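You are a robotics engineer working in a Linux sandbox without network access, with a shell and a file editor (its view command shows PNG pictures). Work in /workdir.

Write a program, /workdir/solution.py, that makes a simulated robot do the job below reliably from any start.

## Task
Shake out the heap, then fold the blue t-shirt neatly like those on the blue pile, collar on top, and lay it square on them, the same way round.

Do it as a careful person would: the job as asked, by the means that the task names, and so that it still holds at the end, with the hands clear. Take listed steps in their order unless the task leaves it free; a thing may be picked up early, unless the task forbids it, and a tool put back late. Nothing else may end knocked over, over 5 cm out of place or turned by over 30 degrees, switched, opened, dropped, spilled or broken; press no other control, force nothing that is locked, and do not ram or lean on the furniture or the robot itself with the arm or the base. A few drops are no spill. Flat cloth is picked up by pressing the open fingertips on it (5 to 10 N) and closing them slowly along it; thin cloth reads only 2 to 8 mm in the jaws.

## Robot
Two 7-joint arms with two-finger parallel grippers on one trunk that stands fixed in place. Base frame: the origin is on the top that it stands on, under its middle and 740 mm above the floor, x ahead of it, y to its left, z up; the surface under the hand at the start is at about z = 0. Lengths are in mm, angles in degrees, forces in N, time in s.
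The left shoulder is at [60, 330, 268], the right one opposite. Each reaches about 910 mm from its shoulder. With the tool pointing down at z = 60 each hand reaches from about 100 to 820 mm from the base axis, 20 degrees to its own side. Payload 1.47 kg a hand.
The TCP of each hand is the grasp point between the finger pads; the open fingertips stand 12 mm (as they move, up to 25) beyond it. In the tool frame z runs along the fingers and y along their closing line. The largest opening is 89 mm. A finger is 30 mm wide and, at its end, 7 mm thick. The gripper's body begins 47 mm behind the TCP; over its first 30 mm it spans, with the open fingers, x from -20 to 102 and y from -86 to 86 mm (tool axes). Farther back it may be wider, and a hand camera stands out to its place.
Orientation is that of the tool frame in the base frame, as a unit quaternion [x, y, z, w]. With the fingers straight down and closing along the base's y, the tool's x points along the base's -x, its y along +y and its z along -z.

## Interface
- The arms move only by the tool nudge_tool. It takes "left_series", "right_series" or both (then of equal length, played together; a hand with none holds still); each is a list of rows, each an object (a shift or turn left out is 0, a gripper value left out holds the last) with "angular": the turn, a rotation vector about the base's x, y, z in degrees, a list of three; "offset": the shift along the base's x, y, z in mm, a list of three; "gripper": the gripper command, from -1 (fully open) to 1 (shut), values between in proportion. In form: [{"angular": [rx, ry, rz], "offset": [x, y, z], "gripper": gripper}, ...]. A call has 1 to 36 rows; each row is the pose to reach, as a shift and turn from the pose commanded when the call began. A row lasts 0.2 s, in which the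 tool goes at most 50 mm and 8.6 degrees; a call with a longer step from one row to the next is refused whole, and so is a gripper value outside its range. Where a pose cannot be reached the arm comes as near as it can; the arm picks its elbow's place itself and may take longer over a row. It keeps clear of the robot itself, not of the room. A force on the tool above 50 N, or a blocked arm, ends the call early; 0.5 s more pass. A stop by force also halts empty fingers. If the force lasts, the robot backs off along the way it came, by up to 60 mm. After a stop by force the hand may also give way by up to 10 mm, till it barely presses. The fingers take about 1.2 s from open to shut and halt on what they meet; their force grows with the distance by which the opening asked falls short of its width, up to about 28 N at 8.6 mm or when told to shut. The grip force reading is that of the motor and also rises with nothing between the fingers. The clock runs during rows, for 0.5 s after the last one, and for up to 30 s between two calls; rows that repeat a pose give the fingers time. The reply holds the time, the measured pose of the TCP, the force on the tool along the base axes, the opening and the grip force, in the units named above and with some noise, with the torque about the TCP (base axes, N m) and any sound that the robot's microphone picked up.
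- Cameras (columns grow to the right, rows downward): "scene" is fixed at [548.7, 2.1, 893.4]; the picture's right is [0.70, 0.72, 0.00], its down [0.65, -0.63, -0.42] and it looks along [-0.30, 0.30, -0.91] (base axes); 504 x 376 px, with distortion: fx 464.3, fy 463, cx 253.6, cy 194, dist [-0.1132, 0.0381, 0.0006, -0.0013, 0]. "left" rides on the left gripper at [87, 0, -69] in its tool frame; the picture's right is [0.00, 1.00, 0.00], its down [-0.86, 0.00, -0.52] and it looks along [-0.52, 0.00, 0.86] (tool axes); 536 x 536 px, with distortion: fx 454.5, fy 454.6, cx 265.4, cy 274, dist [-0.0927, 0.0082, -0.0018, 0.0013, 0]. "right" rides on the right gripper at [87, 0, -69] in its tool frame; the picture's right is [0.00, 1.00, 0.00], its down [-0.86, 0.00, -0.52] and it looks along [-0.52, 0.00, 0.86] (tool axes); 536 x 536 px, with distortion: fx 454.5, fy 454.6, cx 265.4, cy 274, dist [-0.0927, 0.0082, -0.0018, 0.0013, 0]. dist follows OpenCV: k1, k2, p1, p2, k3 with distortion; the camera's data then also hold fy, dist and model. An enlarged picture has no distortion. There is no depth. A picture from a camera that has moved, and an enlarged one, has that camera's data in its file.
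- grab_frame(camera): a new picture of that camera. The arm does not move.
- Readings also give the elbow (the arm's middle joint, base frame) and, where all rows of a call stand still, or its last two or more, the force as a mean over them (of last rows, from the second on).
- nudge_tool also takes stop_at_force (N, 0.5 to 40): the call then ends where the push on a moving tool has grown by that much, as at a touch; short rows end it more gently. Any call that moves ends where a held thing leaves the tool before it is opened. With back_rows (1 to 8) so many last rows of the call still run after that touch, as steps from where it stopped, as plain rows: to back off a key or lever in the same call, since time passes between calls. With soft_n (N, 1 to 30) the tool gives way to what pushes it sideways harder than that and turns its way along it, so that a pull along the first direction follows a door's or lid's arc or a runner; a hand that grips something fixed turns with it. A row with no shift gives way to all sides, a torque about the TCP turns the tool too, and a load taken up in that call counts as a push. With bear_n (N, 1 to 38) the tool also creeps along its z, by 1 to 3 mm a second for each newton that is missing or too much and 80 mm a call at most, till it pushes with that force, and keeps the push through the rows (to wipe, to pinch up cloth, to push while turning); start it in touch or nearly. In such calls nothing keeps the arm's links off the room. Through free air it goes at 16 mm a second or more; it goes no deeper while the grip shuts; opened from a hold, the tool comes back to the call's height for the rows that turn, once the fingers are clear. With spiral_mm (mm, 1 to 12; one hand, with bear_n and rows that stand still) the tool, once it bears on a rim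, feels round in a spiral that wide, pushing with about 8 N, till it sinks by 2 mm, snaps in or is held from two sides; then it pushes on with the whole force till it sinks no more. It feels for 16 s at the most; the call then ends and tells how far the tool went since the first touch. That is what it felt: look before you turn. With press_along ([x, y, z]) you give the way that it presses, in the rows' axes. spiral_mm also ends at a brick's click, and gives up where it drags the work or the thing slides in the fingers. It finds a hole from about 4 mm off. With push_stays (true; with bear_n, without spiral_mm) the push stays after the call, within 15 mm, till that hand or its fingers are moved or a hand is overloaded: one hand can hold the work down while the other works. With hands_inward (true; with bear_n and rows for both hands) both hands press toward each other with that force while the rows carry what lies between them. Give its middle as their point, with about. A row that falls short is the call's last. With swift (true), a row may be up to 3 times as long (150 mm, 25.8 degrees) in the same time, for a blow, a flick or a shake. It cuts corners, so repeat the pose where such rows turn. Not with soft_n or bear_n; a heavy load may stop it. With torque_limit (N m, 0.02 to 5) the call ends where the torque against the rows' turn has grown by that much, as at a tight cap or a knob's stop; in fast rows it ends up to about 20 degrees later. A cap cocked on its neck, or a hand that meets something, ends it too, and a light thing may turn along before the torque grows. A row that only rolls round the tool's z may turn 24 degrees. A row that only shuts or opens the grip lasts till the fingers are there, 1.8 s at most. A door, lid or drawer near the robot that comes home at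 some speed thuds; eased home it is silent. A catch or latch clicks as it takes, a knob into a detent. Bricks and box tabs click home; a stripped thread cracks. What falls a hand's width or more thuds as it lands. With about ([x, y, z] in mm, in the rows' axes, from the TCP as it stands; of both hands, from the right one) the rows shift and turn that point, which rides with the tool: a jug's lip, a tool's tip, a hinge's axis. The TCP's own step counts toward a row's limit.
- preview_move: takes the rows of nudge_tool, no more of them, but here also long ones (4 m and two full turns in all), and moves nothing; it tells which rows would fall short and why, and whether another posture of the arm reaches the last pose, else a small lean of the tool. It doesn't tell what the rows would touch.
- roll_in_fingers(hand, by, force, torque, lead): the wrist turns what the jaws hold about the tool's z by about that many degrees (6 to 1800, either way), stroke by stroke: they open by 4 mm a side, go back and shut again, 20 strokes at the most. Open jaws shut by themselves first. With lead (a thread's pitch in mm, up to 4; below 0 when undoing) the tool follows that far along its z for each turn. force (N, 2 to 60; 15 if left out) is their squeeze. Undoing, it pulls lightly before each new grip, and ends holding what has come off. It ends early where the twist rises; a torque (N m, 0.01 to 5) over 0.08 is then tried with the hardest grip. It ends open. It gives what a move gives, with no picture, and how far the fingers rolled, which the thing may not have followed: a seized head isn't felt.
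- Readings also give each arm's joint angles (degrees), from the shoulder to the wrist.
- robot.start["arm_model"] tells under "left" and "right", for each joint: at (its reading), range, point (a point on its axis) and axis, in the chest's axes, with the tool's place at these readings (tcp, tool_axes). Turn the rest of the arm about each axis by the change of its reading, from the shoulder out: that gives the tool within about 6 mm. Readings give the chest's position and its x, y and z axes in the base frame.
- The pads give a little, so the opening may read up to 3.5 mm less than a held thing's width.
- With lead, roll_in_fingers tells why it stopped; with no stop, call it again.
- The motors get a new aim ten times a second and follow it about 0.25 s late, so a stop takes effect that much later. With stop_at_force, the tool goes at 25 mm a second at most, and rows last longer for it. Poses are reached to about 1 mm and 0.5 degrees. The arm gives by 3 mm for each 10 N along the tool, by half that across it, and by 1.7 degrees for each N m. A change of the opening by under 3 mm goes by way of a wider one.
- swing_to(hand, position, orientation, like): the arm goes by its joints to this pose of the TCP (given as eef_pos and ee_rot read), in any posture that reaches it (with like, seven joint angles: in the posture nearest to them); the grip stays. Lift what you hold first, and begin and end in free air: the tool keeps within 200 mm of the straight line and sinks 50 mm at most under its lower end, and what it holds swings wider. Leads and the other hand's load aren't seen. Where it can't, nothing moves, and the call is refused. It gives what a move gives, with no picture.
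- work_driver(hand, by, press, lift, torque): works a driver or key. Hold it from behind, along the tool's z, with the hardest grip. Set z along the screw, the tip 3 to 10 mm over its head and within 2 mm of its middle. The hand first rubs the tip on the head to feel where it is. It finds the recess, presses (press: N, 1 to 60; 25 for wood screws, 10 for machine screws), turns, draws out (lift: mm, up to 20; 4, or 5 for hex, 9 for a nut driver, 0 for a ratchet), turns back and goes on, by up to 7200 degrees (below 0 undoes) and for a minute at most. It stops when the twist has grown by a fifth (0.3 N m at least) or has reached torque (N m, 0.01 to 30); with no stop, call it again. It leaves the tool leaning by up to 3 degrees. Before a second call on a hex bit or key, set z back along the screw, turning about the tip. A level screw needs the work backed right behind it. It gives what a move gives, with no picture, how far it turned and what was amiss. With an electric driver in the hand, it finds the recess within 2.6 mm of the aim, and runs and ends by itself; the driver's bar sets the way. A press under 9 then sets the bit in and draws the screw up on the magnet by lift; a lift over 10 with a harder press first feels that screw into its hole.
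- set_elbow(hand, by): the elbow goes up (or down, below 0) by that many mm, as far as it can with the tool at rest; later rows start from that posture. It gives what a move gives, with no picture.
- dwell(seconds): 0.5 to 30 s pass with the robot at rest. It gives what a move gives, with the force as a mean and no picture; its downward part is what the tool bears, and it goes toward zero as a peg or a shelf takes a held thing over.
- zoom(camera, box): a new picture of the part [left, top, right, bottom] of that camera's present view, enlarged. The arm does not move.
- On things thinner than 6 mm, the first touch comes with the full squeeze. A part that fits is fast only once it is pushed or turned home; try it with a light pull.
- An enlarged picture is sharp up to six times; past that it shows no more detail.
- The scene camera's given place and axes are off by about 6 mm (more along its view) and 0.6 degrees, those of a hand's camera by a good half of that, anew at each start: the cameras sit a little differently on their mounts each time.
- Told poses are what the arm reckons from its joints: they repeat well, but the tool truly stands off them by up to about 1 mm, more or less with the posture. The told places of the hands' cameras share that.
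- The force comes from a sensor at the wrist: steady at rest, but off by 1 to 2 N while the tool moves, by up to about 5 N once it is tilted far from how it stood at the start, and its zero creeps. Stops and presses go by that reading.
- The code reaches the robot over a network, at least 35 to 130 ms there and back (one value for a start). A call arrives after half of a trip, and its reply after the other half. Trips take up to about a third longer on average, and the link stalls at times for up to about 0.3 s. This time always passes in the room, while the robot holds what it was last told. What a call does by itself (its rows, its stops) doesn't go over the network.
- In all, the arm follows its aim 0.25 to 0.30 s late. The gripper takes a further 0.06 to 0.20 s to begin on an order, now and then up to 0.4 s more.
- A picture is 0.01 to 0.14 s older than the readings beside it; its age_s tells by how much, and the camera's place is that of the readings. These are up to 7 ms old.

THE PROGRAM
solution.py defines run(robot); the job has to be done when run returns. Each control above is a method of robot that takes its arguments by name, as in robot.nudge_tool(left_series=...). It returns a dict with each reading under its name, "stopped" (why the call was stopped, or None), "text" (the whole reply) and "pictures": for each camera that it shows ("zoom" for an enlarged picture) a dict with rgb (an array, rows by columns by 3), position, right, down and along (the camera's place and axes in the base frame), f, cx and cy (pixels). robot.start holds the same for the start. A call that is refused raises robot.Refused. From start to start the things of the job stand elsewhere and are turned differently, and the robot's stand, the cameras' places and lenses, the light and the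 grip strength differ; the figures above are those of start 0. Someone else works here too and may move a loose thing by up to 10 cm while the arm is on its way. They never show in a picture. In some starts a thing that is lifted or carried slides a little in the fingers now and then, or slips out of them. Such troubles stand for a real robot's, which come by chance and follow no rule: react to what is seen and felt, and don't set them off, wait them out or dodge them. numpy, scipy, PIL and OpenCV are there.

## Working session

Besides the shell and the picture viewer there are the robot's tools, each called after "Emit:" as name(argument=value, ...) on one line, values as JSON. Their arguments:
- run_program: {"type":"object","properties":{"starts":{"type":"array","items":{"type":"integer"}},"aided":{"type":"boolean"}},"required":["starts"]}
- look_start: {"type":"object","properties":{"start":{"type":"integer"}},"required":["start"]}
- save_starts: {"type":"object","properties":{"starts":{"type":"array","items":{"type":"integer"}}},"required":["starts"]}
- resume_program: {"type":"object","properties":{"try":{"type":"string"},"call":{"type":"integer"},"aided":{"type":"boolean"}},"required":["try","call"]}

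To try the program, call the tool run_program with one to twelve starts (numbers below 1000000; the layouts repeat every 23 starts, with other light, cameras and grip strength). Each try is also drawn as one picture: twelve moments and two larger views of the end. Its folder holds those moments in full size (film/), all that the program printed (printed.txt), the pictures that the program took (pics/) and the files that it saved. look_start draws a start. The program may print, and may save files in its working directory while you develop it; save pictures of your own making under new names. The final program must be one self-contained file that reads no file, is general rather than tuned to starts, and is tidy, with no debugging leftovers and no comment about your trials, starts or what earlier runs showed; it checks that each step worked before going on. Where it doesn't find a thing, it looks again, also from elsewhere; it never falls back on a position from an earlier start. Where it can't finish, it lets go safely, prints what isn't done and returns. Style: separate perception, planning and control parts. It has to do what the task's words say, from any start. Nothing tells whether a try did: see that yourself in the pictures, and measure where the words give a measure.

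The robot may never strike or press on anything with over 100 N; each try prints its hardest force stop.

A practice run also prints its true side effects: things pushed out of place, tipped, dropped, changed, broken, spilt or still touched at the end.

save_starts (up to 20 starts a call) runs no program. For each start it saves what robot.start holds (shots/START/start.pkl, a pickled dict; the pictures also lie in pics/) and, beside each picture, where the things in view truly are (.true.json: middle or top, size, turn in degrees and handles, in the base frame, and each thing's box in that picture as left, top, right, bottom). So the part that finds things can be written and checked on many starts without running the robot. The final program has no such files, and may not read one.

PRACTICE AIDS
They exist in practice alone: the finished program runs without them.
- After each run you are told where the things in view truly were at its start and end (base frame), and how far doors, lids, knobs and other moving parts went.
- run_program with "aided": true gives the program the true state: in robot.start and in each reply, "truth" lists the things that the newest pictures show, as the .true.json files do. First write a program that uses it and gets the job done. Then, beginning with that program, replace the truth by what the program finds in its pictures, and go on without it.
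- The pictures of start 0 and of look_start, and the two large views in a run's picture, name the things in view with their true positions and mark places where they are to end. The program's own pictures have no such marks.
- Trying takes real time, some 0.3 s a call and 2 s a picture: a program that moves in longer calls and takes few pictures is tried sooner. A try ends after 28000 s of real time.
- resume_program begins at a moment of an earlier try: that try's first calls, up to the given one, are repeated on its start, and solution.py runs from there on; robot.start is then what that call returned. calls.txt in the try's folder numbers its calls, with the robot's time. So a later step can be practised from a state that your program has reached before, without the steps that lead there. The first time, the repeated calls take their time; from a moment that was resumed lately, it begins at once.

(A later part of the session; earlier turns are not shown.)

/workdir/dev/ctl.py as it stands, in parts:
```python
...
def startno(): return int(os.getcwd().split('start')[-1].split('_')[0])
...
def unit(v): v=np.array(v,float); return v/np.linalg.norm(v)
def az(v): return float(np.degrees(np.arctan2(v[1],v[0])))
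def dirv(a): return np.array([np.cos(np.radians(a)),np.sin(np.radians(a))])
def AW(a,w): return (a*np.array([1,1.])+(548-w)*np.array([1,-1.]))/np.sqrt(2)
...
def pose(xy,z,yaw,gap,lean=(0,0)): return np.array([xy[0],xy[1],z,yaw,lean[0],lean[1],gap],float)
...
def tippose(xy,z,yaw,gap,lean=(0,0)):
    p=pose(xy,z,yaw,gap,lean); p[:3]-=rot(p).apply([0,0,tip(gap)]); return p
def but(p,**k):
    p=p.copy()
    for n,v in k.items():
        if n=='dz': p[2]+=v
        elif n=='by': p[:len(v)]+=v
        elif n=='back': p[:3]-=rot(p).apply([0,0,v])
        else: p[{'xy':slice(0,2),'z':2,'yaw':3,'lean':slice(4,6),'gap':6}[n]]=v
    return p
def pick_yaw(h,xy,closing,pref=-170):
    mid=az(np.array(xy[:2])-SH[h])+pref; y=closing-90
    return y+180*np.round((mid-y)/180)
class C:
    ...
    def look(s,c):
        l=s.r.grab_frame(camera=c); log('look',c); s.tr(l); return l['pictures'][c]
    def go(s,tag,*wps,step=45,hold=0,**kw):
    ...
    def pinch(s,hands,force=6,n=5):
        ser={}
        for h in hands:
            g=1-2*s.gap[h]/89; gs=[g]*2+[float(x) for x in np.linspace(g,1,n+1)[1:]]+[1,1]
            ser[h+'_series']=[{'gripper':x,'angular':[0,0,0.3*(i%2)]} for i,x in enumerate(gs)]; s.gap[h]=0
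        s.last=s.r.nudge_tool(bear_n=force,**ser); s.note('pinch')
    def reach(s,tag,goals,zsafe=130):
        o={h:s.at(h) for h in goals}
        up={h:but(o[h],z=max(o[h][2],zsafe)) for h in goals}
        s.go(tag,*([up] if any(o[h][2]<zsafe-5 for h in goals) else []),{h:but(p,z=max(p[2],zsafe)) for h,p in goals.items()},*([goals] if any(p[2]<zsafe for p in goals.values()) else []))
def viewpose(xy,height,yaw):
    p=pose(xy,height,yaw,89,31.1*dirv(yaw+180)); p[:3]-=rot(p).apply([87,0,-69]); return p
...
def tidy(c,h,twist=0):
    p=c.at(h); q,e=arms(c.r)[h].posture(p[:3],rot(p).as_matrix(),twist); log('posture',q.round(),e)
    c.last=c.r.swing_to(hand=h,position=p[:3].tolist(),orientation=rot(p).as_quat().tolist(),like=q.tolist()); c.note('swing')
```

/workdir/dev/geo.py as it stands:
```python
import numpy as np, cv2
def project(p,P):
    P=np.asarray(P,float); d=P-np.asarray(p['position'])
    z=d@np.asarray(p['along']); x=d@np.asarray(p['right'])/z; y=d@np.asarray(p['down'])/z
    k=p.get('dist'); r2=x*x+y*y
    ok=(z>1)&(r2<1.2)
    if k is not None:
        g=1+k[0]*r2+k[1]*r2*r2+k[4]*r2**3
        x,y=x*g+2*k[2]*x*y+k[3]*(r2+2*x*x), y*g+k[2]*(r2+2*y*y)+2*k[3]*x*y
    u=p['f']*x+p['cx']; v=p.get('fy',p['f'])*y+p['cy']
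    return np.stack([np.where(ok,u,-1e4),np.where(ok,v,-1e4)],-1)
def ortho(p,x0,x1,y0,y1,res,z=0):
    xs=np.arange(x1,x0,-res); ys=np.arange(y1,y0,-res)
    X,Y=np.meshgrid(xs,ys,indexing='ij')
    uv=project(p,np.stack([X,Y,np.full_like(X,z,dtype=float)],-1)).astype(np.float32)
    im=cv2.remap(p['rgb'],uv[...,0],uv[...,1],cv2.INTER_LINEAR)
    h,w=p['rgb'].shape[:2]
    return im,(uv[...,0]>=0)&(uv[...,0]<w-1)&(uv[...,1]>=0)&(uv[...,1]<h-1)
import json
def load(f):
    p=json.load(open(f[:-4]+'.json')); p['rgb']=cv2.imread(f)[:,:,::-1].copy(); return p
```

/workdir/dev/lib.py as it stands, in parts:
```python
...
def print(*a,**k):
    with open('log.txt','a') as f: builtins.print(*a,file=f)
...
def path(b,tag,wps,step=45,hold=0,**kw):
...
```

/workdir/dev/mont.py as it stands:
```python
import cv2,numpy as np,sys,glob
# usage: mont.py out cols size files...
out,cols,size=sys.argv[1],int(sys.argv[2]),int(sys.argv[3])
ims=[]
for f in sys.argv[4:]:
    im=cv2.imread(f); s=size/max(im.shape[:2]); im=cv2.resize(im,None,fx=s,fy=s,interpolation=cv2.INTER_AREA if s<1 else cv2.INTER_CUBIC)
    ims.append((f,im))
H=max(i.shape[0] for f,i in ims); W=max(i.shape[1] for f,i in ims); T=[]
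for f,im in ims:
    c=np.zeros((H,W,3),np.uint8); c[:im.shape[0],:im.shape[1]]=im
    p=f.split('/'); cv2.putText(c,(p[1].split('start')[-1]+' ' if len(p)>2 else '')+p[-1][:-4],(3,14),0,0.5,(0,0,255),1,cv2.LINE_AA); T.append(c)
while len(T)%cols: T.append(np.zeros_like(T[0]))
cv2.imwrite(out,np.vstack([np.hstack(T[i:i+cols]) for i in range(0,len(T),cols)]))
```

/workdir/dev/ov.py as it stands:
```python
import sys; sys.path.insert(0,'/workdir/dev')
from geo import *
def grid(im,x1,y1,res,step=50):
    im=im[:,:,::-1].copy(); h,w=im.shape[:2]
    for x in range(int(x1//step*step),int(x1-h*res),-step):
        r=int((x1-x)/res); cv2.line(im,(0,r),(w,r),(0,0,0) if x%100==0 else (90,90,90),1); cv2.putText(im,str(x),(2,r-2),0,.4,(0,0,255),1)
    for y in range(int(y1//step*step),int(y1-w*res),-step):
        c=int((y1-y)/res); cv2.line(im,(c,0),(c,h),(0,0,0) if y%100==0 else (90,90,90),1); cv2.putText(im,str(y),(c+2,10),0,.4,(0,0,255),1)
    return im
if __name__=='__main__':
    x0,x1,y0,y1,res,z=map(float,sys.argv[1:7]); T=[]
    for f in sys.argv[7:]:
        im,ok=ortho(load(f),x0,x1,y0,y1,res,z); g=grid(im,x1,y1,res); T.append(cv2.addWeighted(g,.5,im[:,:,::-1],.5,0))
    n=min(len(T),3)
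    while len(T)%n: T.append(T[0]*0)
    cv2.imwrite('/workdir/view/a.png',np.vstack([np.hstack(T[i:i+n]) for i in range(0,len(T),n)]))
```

View /workdir/view/a.png

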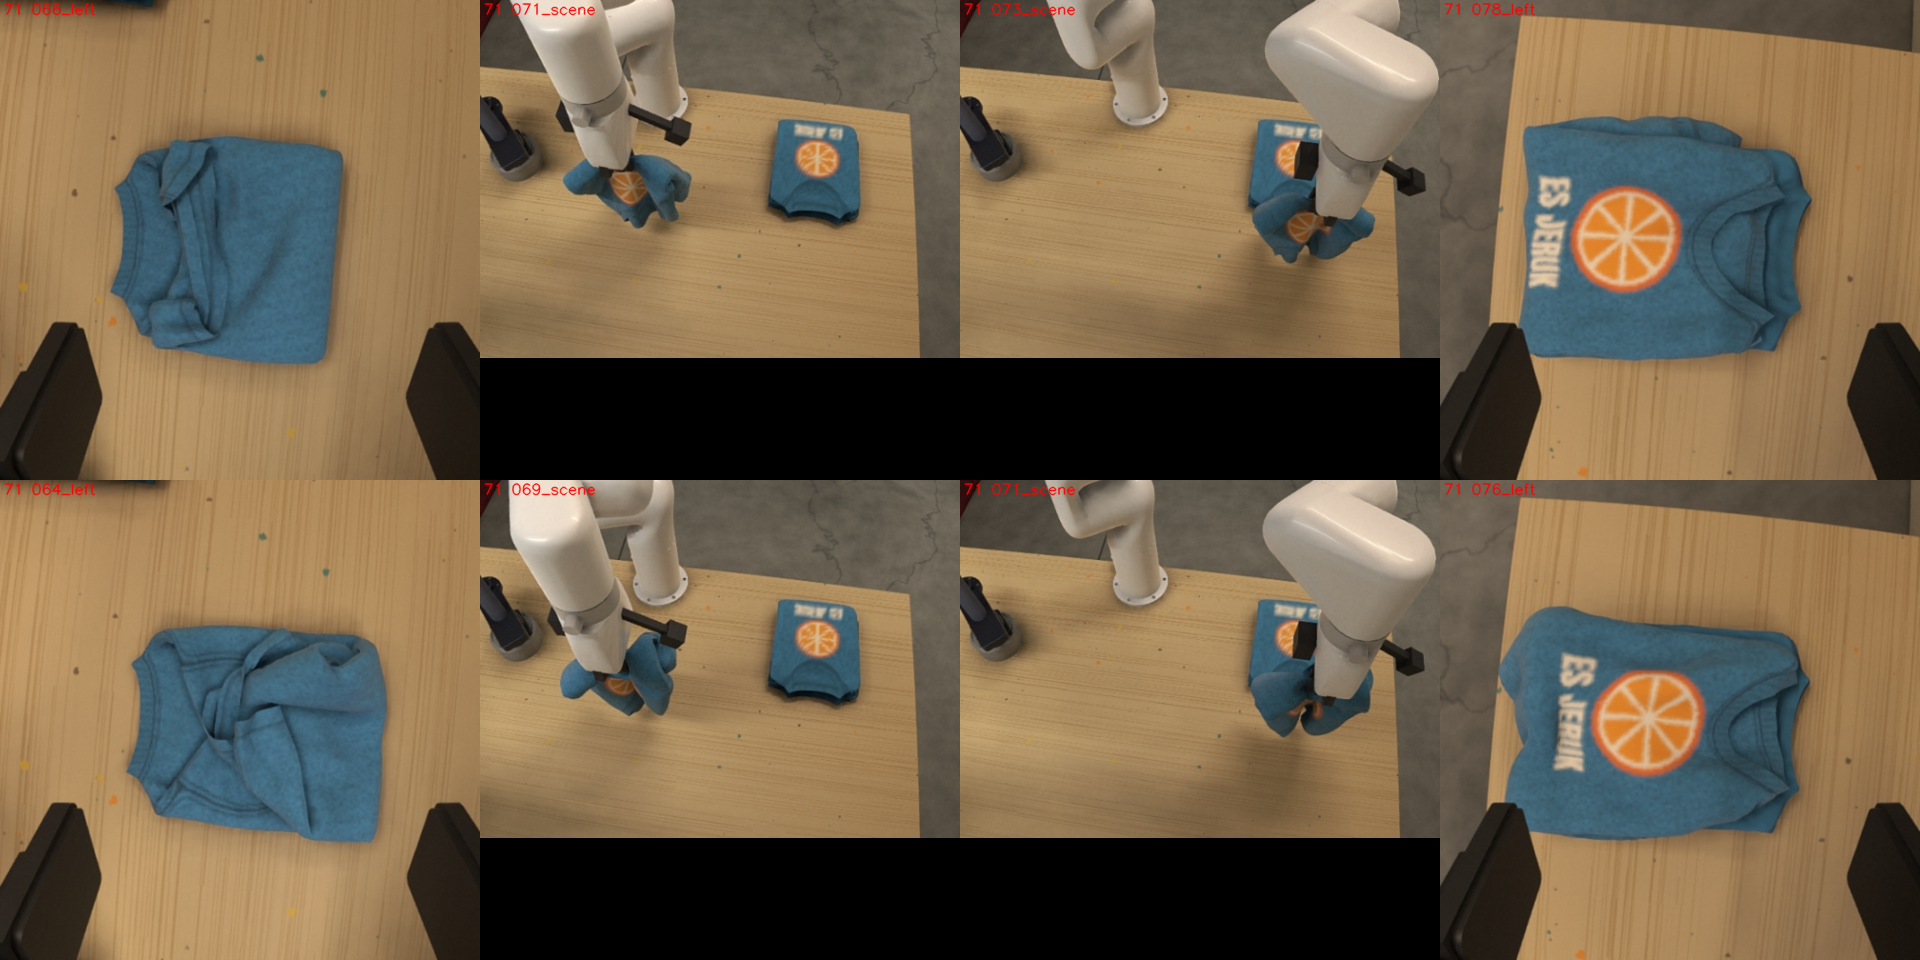

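```bash
cd /workdir; grep "T {" runs/017*/log.txt | cut -c1-400; python3 -c "
import cv2;print(cv2.imread('runs/017_start71/film.png').shape)"; python3 dev/ov.py 200 600 300 700 0.6 60 runs/017_start71/pics/078_left.png runs/014_start71/pics/074_left.png
```

```text
     T {'centre': [382.0, 60.0, 8.0], 'corners': [[296.0, 251.0, 10.0], [193.0, 126.0, 6.0], [491.0, -163.0, 13.0], [612.0, -23.0, 14.0]], 'top_z': 39.0, 'own_corners': [[557.0, -56.0, 13.0], [512.0, -124.0, 13.0], [343.0, 127.0, 20.0], [289.0, 104.0, 15.0]], 'lies_open': 0.56, 'neck': [236.0, 201.0, 2.0]}
     T {'centre': [317.0, 120.0, 14.0], 'corners': [[295.0, 252.0, 6.0], [192.0, 126.0, 5.0], [308.0, -6.0, 14.0], [445.0, 133.0, 22.0]], 'top_z': 47.0, 'own_corners': [[300.0, 191.0, 47.0], [259.0, 111.0, 35.0], [341.0, 130.0, 19.0], [288.0, 104.0, 13.0]], 'lies_open': 0.27, 'neck': [235.0, 200.0, 2.0]}
     T {'centre': [288.0, 152.0, 180.0], 'corners': [[297.0, 257.0, 92.0], [204.0, 143.0, 84.0], [269.0, 60.0, 243.0], [369.0, 178.0, 246.0]], 'top_z': 274.0, 'own_corners': [[312.0, 213.0, 74.0], [231.0, 133.0, 52.0], [293.0, 176.0, 205.0], [264.0, 135.0, 167.0]], 'lies_open': 0.11, 'neck': [315.0, 139.0, 67.0]}
     T {'centre': [531.0, 364.0, 177.0], 'corners': [[544.0, 468.0, 89.0], [448.0, 355.0, 91.0], [508.0, 273.0, 239.0], [613.0, 388.0, 243.0]], 'top_z': 271.0, 'own_corners': [[558.0, 423.0, 70.0], [472.0, 348.0, 49.0], [536.0, 388.0, 202.0], [507.0, 349.0, 164.0]], 'lies_open': 0.11, 'neck': [553.0, 351.0, 63.0]}
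     T {'centre': [368.0, 524.0, 54.0], 'corners': [[366.0, 650.0, 64.0], [239.0, 511.0, 54.0], [402.0, 388.0, 54.0], [501.0, 531.0, 43.0]], 'top_z': 86.0, 'own_corners': [[473.0, 516.0, 49.0], [406.0, 401.0, 55.0], [374.0, 555.0, 47.0], [357.0, 488.0, 50.0]], 'lies_open': 0.29, 'neck': [451.0, 441.0, 43.0]}
(1000, 1280, 3)
```

View /workdir/runs/017_start71/film.png

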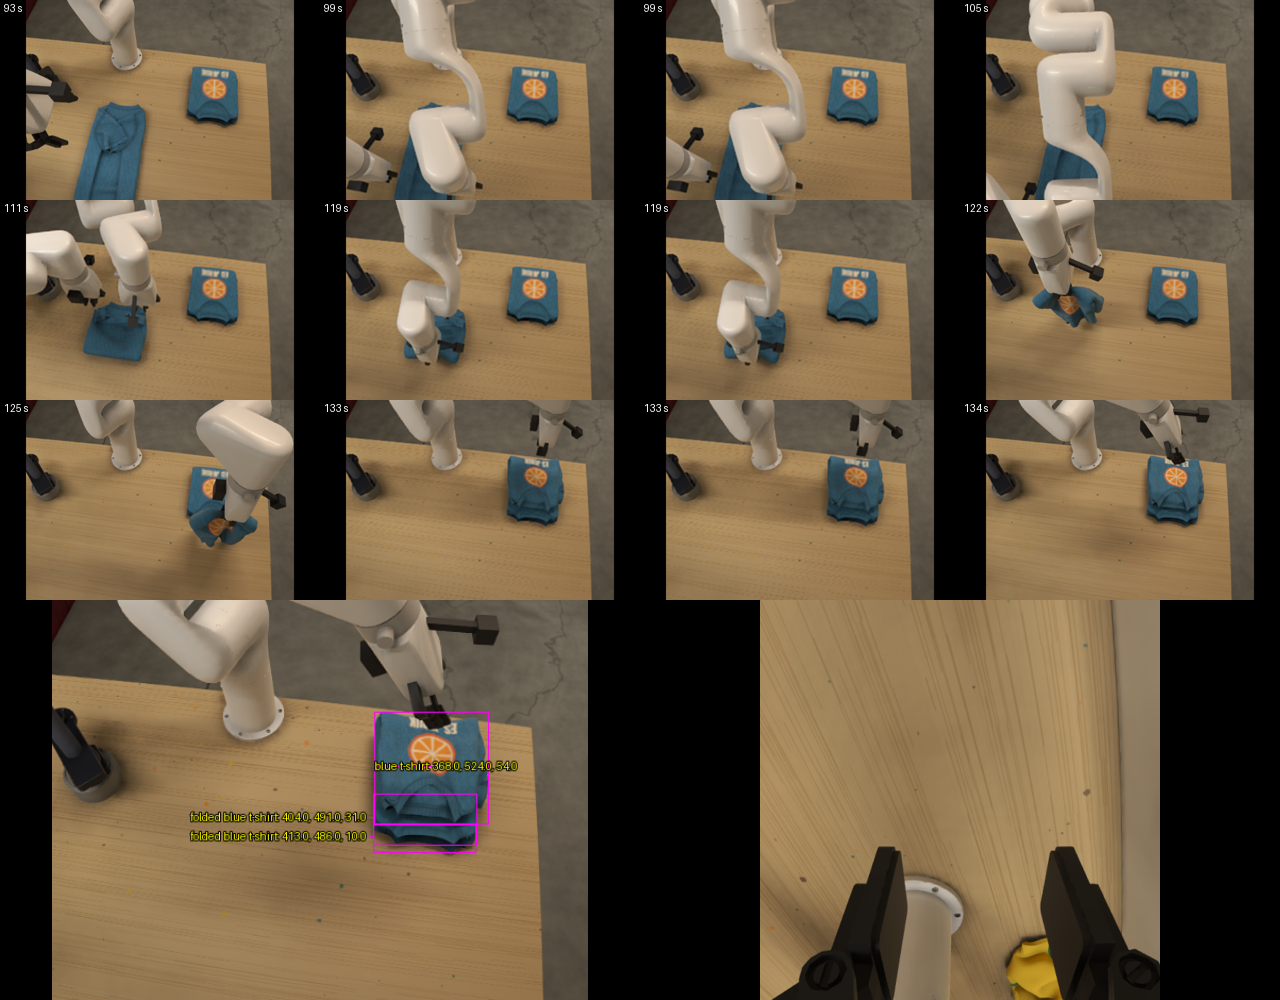

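```bash
cd /workdir; F=""; for s in 2 25 48 71 94 117 140 163 186 209 232 255; do F="$F $(ls runs/009_start$s/pics/*_left.png | tail -1)"; done; python3 dev/mont.py view/a.png 4 400 $F;  F=""; for s in 2 25 48 71 94 117 140 163 186 209 232 255; do F="$F $(ls runs/009_start$s/pics/*_left.png | sed -n 3p)"; done; python3 dev/mont.py view/b.png 4 400 $F
```

```text
(no output)
```

View /workdir/view/a.png

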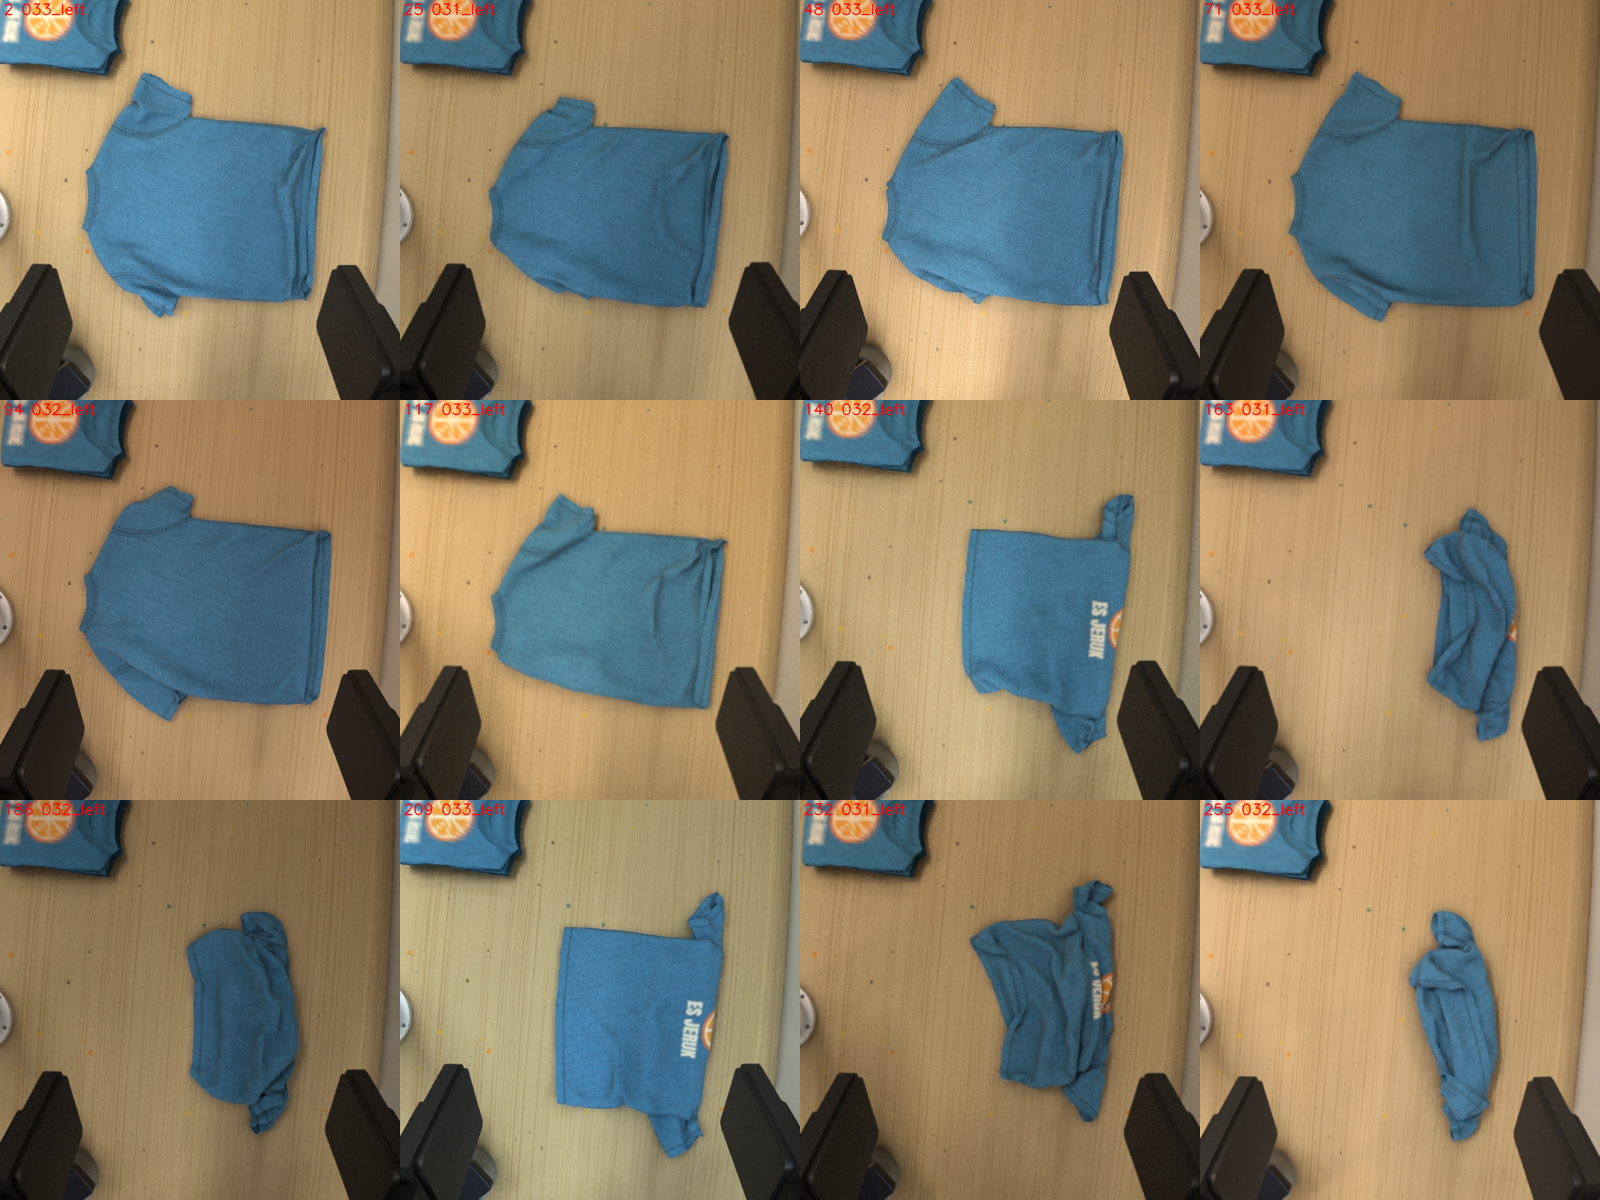

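View /workdir/view/b.png

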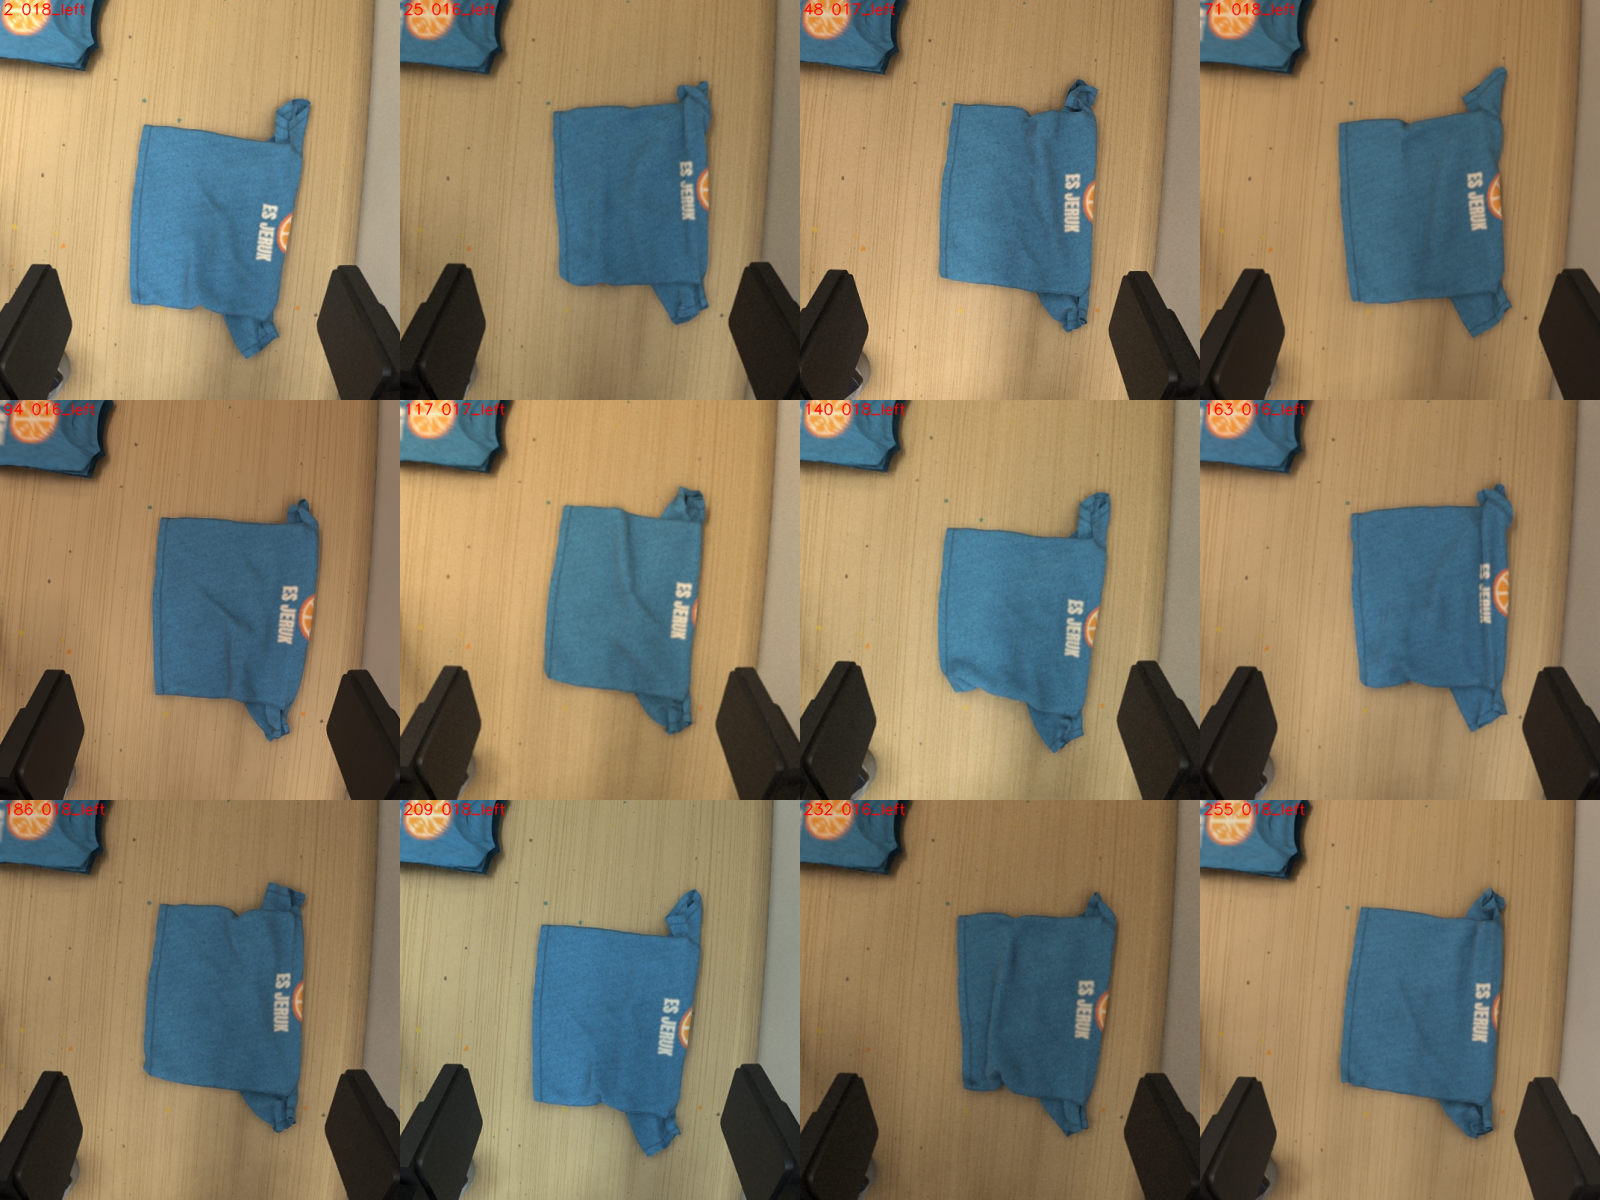

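```bash
cd /workdir; cat > solution.py <<'E'
import sys; sys.path.insert(0,'/workdir/dev')
from ctl import *
class Pair:
    def __init__(s,c):
        s.c=c; s.o={h:c.at(h) for h in H}; d=(s.o['left']-s.o['right'])[:2]; s.phi=az(d); s.half=np.linalg.norm(d)/2; s.mid=(s.o['left']+s.o['right'])[:2]/2
    def at(s,xy,z,phi=45,half=None,lean=(0,0),**k):
        u=dirv(phi)*(half or s.half)
        return {**{h:pose(xy+sg*u,z,s.o[h][3]+phi-s.phi,0,lean) for h,sg in zip(H,(1,-1))},**k}
def run(robot):
    c=C(robot); v=startno()//23-12
    def shake(d,n=3):
        o={h:c.at(h) for h in H}; w=[]
        for i in range(n): w+=[{h:but(o[h],by=d) for h in H}]*2+[o]*2
        c.go('shake',*w,step=149,swift=True)
    def release(): c.go('open',{**{h:but(c.at(h),gap=30) for h in H},'n':3},{h:but(c.at(h),gap=30,back=100) for h in H})
    def view():
        c.reach('view',{'left':viewpose(AW(330,330),600,-130),'right':pose([360,-200],200,-150,50)}); c.look('left')
    def grab(pts,cl,g=34,z=130):
        yaw={h:pick_yaw(h,pts[h],cl) for h in H}
        c.reach('near',{h:pose(pts[h],z,yaw[h],g) for h in H}); tidy(c,'right',-15)
        c.go('down',{h:tippose(pts[h],6,yaw[h],g) for h in H}); c.pinch(H); return Pair(c)
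    T=c.truth; c2,c3=[np.array(T['own_corners'][i][:2]) for i in(2,3)]
    r=az(c3-c2)-az([27,201]); M=Rot.from_euler('z',r,degrees=True).as_matrix()[:2,:2]
    X=lambda p:c2+M@(np.array(p,float)-[526,99])
    P=grab({'left':X([550,317]),'right':X([560,92])},90+r,z=170)
    S=dirv(-45)
    c.go('lift',P.at(P.mid,150,P.phi),P.at(AW(340,330),450,50,175))
    c.go('stretch',P.at(AW(340,330),450,50,270),step=20,stop_at_force=3); P=Pair(c)
    shake([*(-S*140),-30])
    if v<3:
        c.go('lay',P.at(AW(330,180),370),P.at(AW(330,450),60),P.at(AW(330,470),35)); release(); view()
        n=np.array(c.truth['neck'][:2]); k=np.array(c.truth['own_corners'])[:2,:2]; u=unit(k[0]-k[1]); u*=np.sign(u@dirv(45)); s=np.array([u[1],-u[0]])
        t=[90,120,120][v]; back=[22,36,36][v]
        P=grab({'left':n+u*t-s*back,'right':n-u*t-s*back},az(s))
        if v<2: c.go('unfold',P.at(P.mid-s*60,100,P.phi),P.at(P.mid-s*160,110,P.phi),P.at(P.mid-s*260,40,P.phi,lean=s*25),step=30)
        else:
            c.go('lift',P.at(AW(330,320),200),P.at(AW(330,200),470)); c.go('lay',P.at(AW(330,230),400),P.at(AW(330,520),70),P.at(AW(330,560),38,lean=s*25))
        release(); view(); return
    c.go('lay',P.at(AW(330,480),370,50),P.at(AW(330,170),60),P.at(AW(330,150),35)); release(); view()
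    def hem(v):
        k=[np.array(x[:2],float) for x in c.truth['own_corners'][:2]]; k.sort(key=lambda p:-p[1]); L,R=k
        u=unit(L-R); n=np.array([u[1],-u[0]]); n*=np.sign(n@(L-np.array(c.truth['centre'][:2])))
        P=grab({'left':L-u*18-n*8,'right':R+u*18-n*8},az(n))
        c.go('lift',P.at(AW(330,340),250,P.phi),P.at(AW(330,340),500))
        if v in(4,): shake([*(dirv(45)*100),0])
        if v in(5,8,9,10,11): shake([*(-S*140),-30])
        if v==7: shake([0,0,-140])
        if v in(3,4,9,7): c.go('back',P.at(AW(330,560),490),hold=8)
        if v in(3,4,9): c.go('lay',P.at(AW(330,500),440),P.at(AW(330,400),350),P.at(AW(330,150),60),P.at(AW(330,130),30))
        if v in(5,6):
            c.go('back',P.at(AW(330,560),490),hold=3)
            c.go('lay',P.at(AW(330,450),420),P.at(AW(330,160),70),P.at(AW(330,135),35),step=140,swift=True)
        if v==7: c.go('lay',P.at(AW(330,500),400),P.at(AW(330,300),280),P.at(AW(330,150),60),P.at(AW(330,130),30))
        if v==8:
            c.go('lay',P.at(AW(330,330),430),P.at(AW(330,560),230),P.at(AW(330,540),430),P.at(AW(330,400),340),P.at(AW(330,150),60),P.at(AW(330,130),30))
        if v==10:
            c.go('lay',P.at(AW(330,560),470),P.at(AW(330,500),420),*[P.at(AW(330+40*(-1)**i,480-i*35),400-i*35) for i in range(5)],P.at(AW(330,150),60),P.at(AW(330,130),30))
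        if v==11:
            c.go('lay',P.at(AW(330,300),490),P.at(AW(330,580),490),P.at(AW(330,580),490),P.at(AW(330,450),380),P.at(AW(330,160),70),P.at(AW(330,135),35),step=140,swift=True)
        release(); view()
    hem(v)
    if v==9: hem(3)
E
python3 -c "print([2+23*(12+i) for i in range(12)])"
```

```text
[278, 301, 324, 347, 370, 393, 416, 439, 462, 485, 508, 531]
```

Emit:
run_program(starts=[278,301,324,347,370,393,416,439,462,485,508,531], aided=true)

```text
start 278: the program ran to its end; ended at 50 s after 20 calls; force stops 0; side effects: none; picture: runs/019_start278/film.png
truly, at the start (base frame, mm): blue t-shirt middle [531.0, 228.0, 36.0], its own corners (two of the hem, then the upper outer ends) [[475.0, 283.0, 2.0], [534.0, 240.0, 2.0], [501.0, 129.0, 1.0], [550.0, 325.0, 1.0]], the middle of its top edge [582.0, 161.0, 5.0], 19% lying open; folded blue t-shirt middle [404.0, 491.0, 31.0], turned -135.0 degrees; folded blue t-shirt middle [413.0, 486.0, 10.0], turned -137.0 degrees
truly, at the end (base frame, mm): blue t-shirt middle [261.0, 5.0, 13.0], its own corners (two of the hem, then the upper outer ends) [[426.0, 144.0, 19.0], [318.0, -108.0, 2.0], [167.0, -171.0, 21.0], [385.0, 125.0, 8.0]], the middle of its top edge [259.0, -6.0, 40.0], 43% lying open
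19.5 stretch stopped in row 5 (left hand): the force on the tool changed by as much as was asked; the commanded pose now lies on the row's line, as far along as the tool got ["stopped in row 5 (left hand): the force on the tool changed by as much as was asked; the commanded pose now lies on the row's line, as far along as the tool got"]
25.3 lay None ['left hand out of reach, approached as far as the arm can: row 5 (row 5: the arm is stretched; short by 20.0 mm and 1.0 degrees)']
27.9 open None ['left hand out of reach, approached as far as the arm can: row 4 (row 4: the arm is stretched; short by 31.0 mm and 0.0 degrees)']
45.5 open None ["left hand out of reach, approached as far as the arm can: row 4 (row 4: the arm would meet the robot's body; short by 29.0 mm and 0.0 degrees)"]

start 301: the program ran to its end; ended at 54 s after 20 calls; force stops 0; side effects: none; picture: runs/019_start301/film.png
truly, at the start (base frame, mm): blue t-shirt middle [531.0, 228.0, 36.0], its own corners (two of the hem, then the upper outer ends) [[475.0, 283.0, 2.0], [534.0, 240.0, 2.0], [501.0, 129.0, 1.0], [550.0, 325.0, 1.0]], the middle of its top edge [582.0, 161.0, 5.0], 19% lying open; folded blue t-shirt middle [404.0, 491.0, 31.0], turned -135.0 degrees; folded blue t-shirt middle [413.0, 486.0, 10.0], turned -137.0 degrees
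truly, at the end (base frame, mm): blue t-shirt middle [311.0, 47.0, 11.0], its own corners (two of the hem, then the upper outer ends) [[511.0, 121.0, 2.0], [343.0, -118.0, 3.0], [170.0, -112.0, 12.0], [417.0, 209.0, 1.0]], the middle of its top edge [329.0, 16.0, 32.0], 51% lying open
20.5 stretch stopped in row 5 (left hand): the force on the tool changed by as much as was asked; the commanded pose now lies on the row's line, as far along as the tool got ["stopped in row 5 (left hand): the force on the tool changed by as much as was asked; the commanded pose now lies on the row's line, as far along as the tool got"]
26.0 lay None ['left hand out of reach, approached as far as the arm can: row 5 (row 5: the arm is stretched; short by 19.0 mm and 0.0 degrees)']
29.4 open None ['left hand out of reach, approached as far as the arm can: row 4 (row 4: the arm is stretched; short by 31.0 mm and 0.0 degrees)']
53.8 view None ['left hand out of reach, approached as far as the arm can: row 9 (row 9: joint 5, 6 at its end (1 is at the shoulder); short by 31.0 mm and 3.0 degrees)']

start 324: the program ran to its end; ended at 52 s after 21 calls; force stops 0; side effects: print tee is still touched; picture: runs/019_start324/film.png
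truly, at the start (base frame, mm): blue t-shirt middle [531.0, 228.0, 36.0], its own corners (two of the hem, then the upper outer ends) [[475.0, 283.0, 2.0], [534.0, 241.0, 2.0], [501.0, 129.0, 1.0], [550.0, 326.0, 1.0]], the middle of its top edge [582.0, 161.0, 5.0], 19% lying open; folded blue t-shirt middle [404.0, 491.0, 31.0], turned -135.0 degrees; folded blue t-shirt middle [413.0, 486.0, 10.0], turned -137.0 degrees
truly, at the end (base frame, mm): blue t-shirt middle [279.0, 209.0, 17.0], its own corners (two of the hem, then the upper outer ends) [[312.0, 113.0, 16.0], [193.0, 63.0, 25.0], [259.0, 69.0, 1.0], [431.0, 303.0, 12.0]], the middle of its top edge [257.0, 206.0, 42.0], 28% lying open; folded blue t-shirt middle [404.0, 491.0, 31.0], turned -135.0 degrees; folded blue t-shirt middle [413.0, 486.0, 10.0], turned -137.0 degrees
18.7 stretch stopped in row 5 (right hand): the force on the tool changed by as much as was asked; the commanded pose now lies on the row's line, as far along as the tool got ["stopped in row 5 (right hand): the force on the tool changed by as much as was asked; the commanded pose now lies on the row's line, as far along as the tool got"]
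24.1 lay None ['left hand out of reach, approached as far as the arm can: row 5 (row 5: the arm is stretched; short by 23.0 mm and 1.0 degrees)']
27.6 open None ['left hand out of reach, approached as far as the arm can: row 4 (row 4: the arm is stretched; short by 31.0 mm and 0.0 degrees)']
44.0 lift None ['left hand out of reach, approached as far as the arm can: row 14 (row 14: the arm is stretched; short by 15.0 mm and 0.0 degrees)']
49.1 lay None ['right hand out of reach, approached as far as the arm can: row 16 (row 16: the arm would meet the other arm; short by 11.0 mm and 5.0 degrees)']
51.1 open None ["left hand out of reach, approached as far as the arm can: row 4 (row 4: the arm would meet the robot's body; short by 30.0 mm and 0.0 degrees)"]
51.9 view None ["left hand out of reach, approached as far as the arm can: row 1 (row 1: the arm would meet the robot's body; short by 28.0 mm and 0.0 degrees)"]

start 347: the program crashed; ended at 38 s after 14 calls; force stops 0; side effects: none; picture: runs/019_start347/film.png
truly, at the start (base frame, mm): blue t-shirt middle [531.0, 228.0, 36.0], its own corners (two of the hem, then the upper outer ends) [[475.0, 283.0, 2.0], [534.0, 240.0, 2.0], [501.0, 129.0, 1.0], [550.0, 325.0, 1.0]], the middle of its top edge [582.0, 161.0, 5.0], 19% lying open; folded blue t-shirt middle [404.0, 491.0, 31.0], turned -135.0 degrees; folded blue t-shirt middle [413.0, 486.0, 10.0], turned -137.0 degrees
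truly, at the end (base frame, mm): blue t-shirt middle [204.0, -127.0, 23.0], its own corners (two of the hem, then the upper outer ends) [[205.0, -128.0, 1.0], [147.0, -103.0, 6.0], [337.0, -202.0, 22.0], [275.0, -198.0, 2.0]], the middle of its top edge [153.0, -47.0, 48.0], 20% lying open
15.0 lift stopped in row 13 (left hand): the held thing left the tool; the commanded pose is now the measured one ['stopped in row 13 (left hand): the held thing left the tool; the commanded pose is now the measured one']
38.1 near None ['left hand out of reach, approached as far as the arm can: row 9 (row 9: the arm would meet the other arm; short by 20.0 mm and 4.0 degrees)', 'right hand out of reach, approached as far as the arm can: row 9 (row 9: the arm would meet the other arm; short by 7.0 mm and 4.0 degrees)']
Traceback (most recent call last):
  File "solution.py", line 61, in run
    hem(v)
    ~~~^^^
  File "solution.py", line 43, in hem
    P=grab({'left':L-u*18-n*8,'right':R+u*18-n*8},az(n))
  File "solution.py", line 20, in grab
    c.reach('near',{h:pose(pts[h],z,yaw[h],g) for h in H}); tidy(c,'right',-15)
                                                            ~~~~^^^^^^^^^^^^^^^
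  File "/workdir/dev/ctl.py", line 92, in tidy
    c.last=c.r.swing_to(hand=h,position=p[:3].tolist(),orientation=rot(p).as_quat().tolist(),like=q.tolist()); c.note('swing')
           ~~~~~~~~~~~~^^^^^^^^^^^^^^^^^^^^^^^^^^^^^^^^^^^^^^^^^^^^^^^^^^^^^^^^^^^^^^^^^^^^^^^^^^^^^^^^^^^^^^
Refused: it found no way there; nothing moved

start 370: the program ran to its end; ended at 59 s after 23 calls; force stops 0; side effects: none; picture: runs/019_start370/film.png
truly, at the start (base frame, mm): blue t-shirt middle [531.0, 228.0, 36.0], its own corners (two of the hem, then the upper outer ends) [[475.0, 283.0, 2.0], [534.0, 240.0, 2.0], [501.0, 129.0, 1.0], [550.0, 325.0, 1.0]], the middle of its top edge [582.0, 161.0, 5.0], 19% lying open; folded blue t-shirt middle [404.0, 491.0, 31.0], turned -135.0 degrees; folded blue t-shirt middle [413.0, 486.0, 10.0], turned -137.0 degrees
truly, at the end (base frame, mm): blue t-shirt middle [380.0, 75.0, 5.0], its own corners (two of the hem, then the upper outer ends) [[636.0, 38.0, 15.0], [428.0, -172.0, 17.0], [157.0, 4.0, 1.0], [434.0, 241.0, 1.0]], the middle of its top edge [236.0, 213.0, 3.0], 88% lying open
18.1 stretch stopped in row 5 (right hand): the force on the tool changed by as much as was asked; the commanded pose now lies on the row's line, as far along as the tool got ["stopped in row 5 (right hand): the force on the tool changed by as much as was asked; the commanded pose now lies on the row's line, as far along as the tool got"]

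start 393: the program ran to its end; ended at 59 s after 23 calls; force stops 0; side effects: none; picture: runs/019_start393/film.png
truly, at the start (base frame, mm): blue t-shirt middle [531.0, 228.0, 36.0], its own corners (two of the hem, then the upper outer ends) [[475.0, 283.0, 2.0], [534.0, 240.0, 2.0], [501.0, 129.0, 1.0], [550.0, 325.0, 1.0]], the middle of its top edge [582.0, 161.0, 5.0], 19% lying open; folded blue t-shirt middle [404.0, 491.0, 31.0], turned -135.0 degrees; folded blue t-shirt middle [413.0, 486.0, 10.0], turned -137.0 degrees
truly, at the end (base frame, mm): blue t-shirt middle [380.0, 66.0, 5.0], its own corners (two of the hem, then the upper outer ends) [[646.0, 34.0, 12.0], [439.0, -173.0, 20.0], [154.0, -26.0, 5.0], [456.0, 281.0, 6.0]], the middle of its top edge [230.0, 206.0, 2.0], 92% lying open
19.2 stretch stopped in row 5 (left hand): the force on the tool changed by as much as was asked; the commanded pose now lies on the row's line, as far along as the tool got ["stopped in row 5 (left hand): the force on the tool changed by as much as was asked; the commanded pose now lies on the row's line, as far along as the tool got"]

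start 416: the program ran to its end; ended at 56 s after 22 calls; force stops 0; side effects: none; picture: runs/019_start416/film.png
truly, at the start (base frame, mm): blue t-shirt middle [531.0, 228.0, 36.0], its own corners (two of the hem, then the upper outer ends) [[475.0, 283.0, 2.0], [534.0, 240.0, 2.0], [501.0, 129.0, 1.0], [550.0, 325.0, 1.0]], the middle of its top edge [582.0, 161.0, 5.0], 19% lying open; folded blue t-shirt middle [404.0, 491.0, 31.0], turned -135.0 degrees; folded blue t-shirt middle [413.0, 486.0, 10.0], turned -137.0 degrees
truly, at the end (base frame, mm): blue t-shirt middle [382.0, 61.0, 6.0], its own corners (two of the hem, then the upper outer ends) [[627.0, 48.0, 27.0], [418.0, -158.0, 10.0], [180.0, -33.0, 1.0], [451.0, 249.0, 1.0]], the middle of its top edge [233.0, 203.0, 2.0], 82% lying open
19.5 stretch stopped in row 5 (right hand): the force on the tool changed by as much as was asked; the commanded pose now lies on the row's line, as far along as the tool got ["stopped in row 5 (right hand): the force on the tool changed by as much as was asked; the commanded pose now lies on the row's line, as far along as the tool got"]

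start 439: the program ran to its end; ended at 62 s after 23 calls; force stops 0; side effects: none; picture: runs/019_start439/film.png
truly, at the start (base frame, mm): blue t-shirt middle [531.0, 228.0, 36.0], its own corners (two of the hem, then the upper outer ends) [[475.0, 283.0, 2.0], [534.0, 240.0, 2.0], [501.0, 129.0, 1.0], [550.0, 325.0, 1.0]], the middle of its top edge [582.0, 161.0, 5.0], 19% lying open; folded blue t-shirt middle [404.0, 491.0, 31.0], turned -135.0 degrees; folded blue t-shirt middle [413.0, 486.0, 10.0], turned -137.0 degrees
truly, at the end (base frame, mm): blue t-shirt middle [378.0, 56.0, 5.0], its own corners (two of the hem, then the upper outer ends) [[631.0, 39.0, 15.0], [420.0, -161.0, 8.0], [190.0, -65.0, 1.0], [431.0, 304.0, 2.0]], the middle of its top edge [222.0, 179.0, 2.0], 87% lying open
18.4 stretch stopped in row 5 (left hand): the force on the tool changed by as much as was asked; the commanded pose now lies on the row's line, as far along as the tool got ["stopped in row 5 (left hand): the force on the tool changed by as much as was asked; the commanded pose now lies on the row's line, as far along as the tool got"]

start 462: the program ran to its end; ended at 62 s after 22 calls; force stops 0; side effects: none; picture: runs/019_start462/film.png
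truly, at the start (base frame, mm): blue t-shirt middle [531.0, 228.0, 36.0], its own corners (two of the hem, then the upper outer ends) [[475.0, 283.0, 2.0], [534.0, 241.0, 2.0], [501.0, 129.0, 1.0], [550.0, 326.0, 1.0]], the middle of its top edge [582.0, 161.0, 5.0], 19% lying open; folded blue t-shirt middle [404.0, 491.0, 31.0], turned -135.0 degrees; folded blue t-shirt middle [413.0, 486.0, 10.0], turned -137.0 degrees
truly, at the end (base frame, mm): blue t-shirt middle [377.0, 77.0, 5.0], its own corners (two of the hem, then the upper outer ends) [[637.0, 31.0, 14.0], [427.0, -174.0, 13.0], [145.0, -1.0, 1.0], [380.0, 266.0, 23.0]], the middle of its top edge [248.0, 204.0, 5.0], 90% lying open
18.9 stretch stopped in row 5 (right hand): the force on the tool changed by as much as was asked; the commanded pose now lies on the row's line, as far along as the tool got ["stopped in row 5 (right hand): the force on the tool changed by as much as was asked; the commanded pose now lies on the row's line, as far along as the tool got"]

start 485: the program ran to its end; ended at 96 s after 33 calls; force stops 0; side effects: none; picture: runs/019_start485/film.png
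truly, at the start (base frame, mm): blue t-shirt middle [531.0, 228.0, 36.0], its own corners (two of the hem, then the upper outer ends) [[475.0, 283.0, 2.0], [534.0, 240.0, 2.0], [501.0, 129.0, 1.0], [550.0, 325.0, 1.0]], the middle of its top edge [582.0, 161.0, 5.0], 19% lying open; folded blue t-shirt middle [404.0, 491.0, 31.0], turned -135.0 degrees; folded blue t-shirt middle [413.0, 486.0, 10.0], turned -137.0 degrees
truly, at the end (base frame, mm): blue t-shirt middle [407.0, 41.0, 7.0], its own corners (two of the hem, then the upper outer ends) [[654.0, 15.0, 8.0], [441.0, -173.0, 18.0], [230.0, -36.0, 1.0], [477.0, 246.0, 9.0]], the middle of its top edge [267.0, 176.0, 2.0], 81% lying open
19.1 stretch stopped in row 5 (right hand): the force on the tool changed by as much as was asked; the commanded pose now lies on the row's line, as far along as the tool got ["stopped in row 5 (right hand): the force on the tool changed by as much as was asked; the commanded pose now lies on the row's line, as far along as the tool got"]

start 508: the program ran to its end; ended at 62 s after 22 calls; force stops 0; side effects: none; picture: runs/019_start508/film.png
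truly, at the start (base frame, mm): blue t-shirt middle [531.0, 228.0, 36.0], its own corners (two of the hem, then the upper outer ends) [[475.0, 283.0, 2.0], [534.0, 241.0, 2.0], [501.0, 129.0, 1.0], [550.0, 326.0, 1.0]], the middle of its top edge [582.0, 161.0, 5.0], 19% lying open; folded blue t-shirt middle [404.0, 491.0, 31.0], turned -135.0 degrees; folded blue t-shirt middle [413.0, 486.0, 10.0], turned -137.0 degrees
truly, at the end (base frame, mm): blue t-shirt middle [383.0, 62.0, 6.0], its own corners (two of the hem, then the upper outer ends) [[636.0, 52.0, 20.0], [423.0, -166.0, 16.0], [163.0, -36.0, 3.0], [399.0, 282.0, 1.0]], the middle of its top edge [241.0, 196.0, 2.0], 84% lying open
19.5 stretch stopped in row 5 (right hand): the force on the tool changed by as much as was asked; the commanded pose now lies on the row's line, as far along as the tool got ["stopped in row 5 (right hand): the force on the tool changed by as much as was asked; the commanded pose now lies on the row's line, as far along as the tool got"]

start 531: the program ran to its end; ended at 58 s after 22 calls; force stops 0; side effects: none; picture: runs/019_start531/film.png
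truly, at the start (base frame, mm): blue t-shirt middle [531.0, 228.0, 36.0], its own corners (two of the hem, then the upper outer ends) [[475.0, 283.0, 2.0], [534.0, 240.0, 2.0], [501.0, 129.0, 1.0], [550.0, 325.0, 1.0]], the middle of its top edge [582.0, 161.0, 5.0], 19% lying open; folded blue t-shirt middle [404.0, 491.0, 31.0], turned -135.0 degrees; folded blue t-shirt middle [413.0, 486.0, 10.0], turned -137.0 degrees
truly, at the end (base frame, mm): blue t-shirt middle [378.0, 81.0, 4.0], its own corners (two of the hem, then the upper outer ends) [[641.0, 29.0, 10.0], [426.0, -170.0, 18.0], [132.0, -11.0, 4.0], [465.0, 331.0, 6.0]], the middle of its top edge [234.0, 223.0, 2.0], 99% lying open
19.2 stretch stopped in row 4 (left hand): the force on the tool changed by as much as was asked; the commanded pose now lies on the row's line, as far along as the tool got ["stopped in row 4 (left hand): the force on the tool changed by as much as was asked; the commanded pose now lies on the row's line, as far along as the tool got"]
```

```bash
cd /workdir; F=""; for d in runs/019_start*; do F="$F $(ls $d/pics/*_left.png | tail -1)"; done; F="$F $(ls runs/019_start278/pics/*_left.png | sed -n 2p) $(ls runs/019_start301/pics/*_left.png | sed -n 2p) $(ls runs/019_start324/pics/*_left.png | sed -n 2p) $(ls runs/019_start485/pics/*_left.png | sed -n 3p)"; python3 dev/mont.py view/a.png 4 400 $F
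```

```text
(no output)
```

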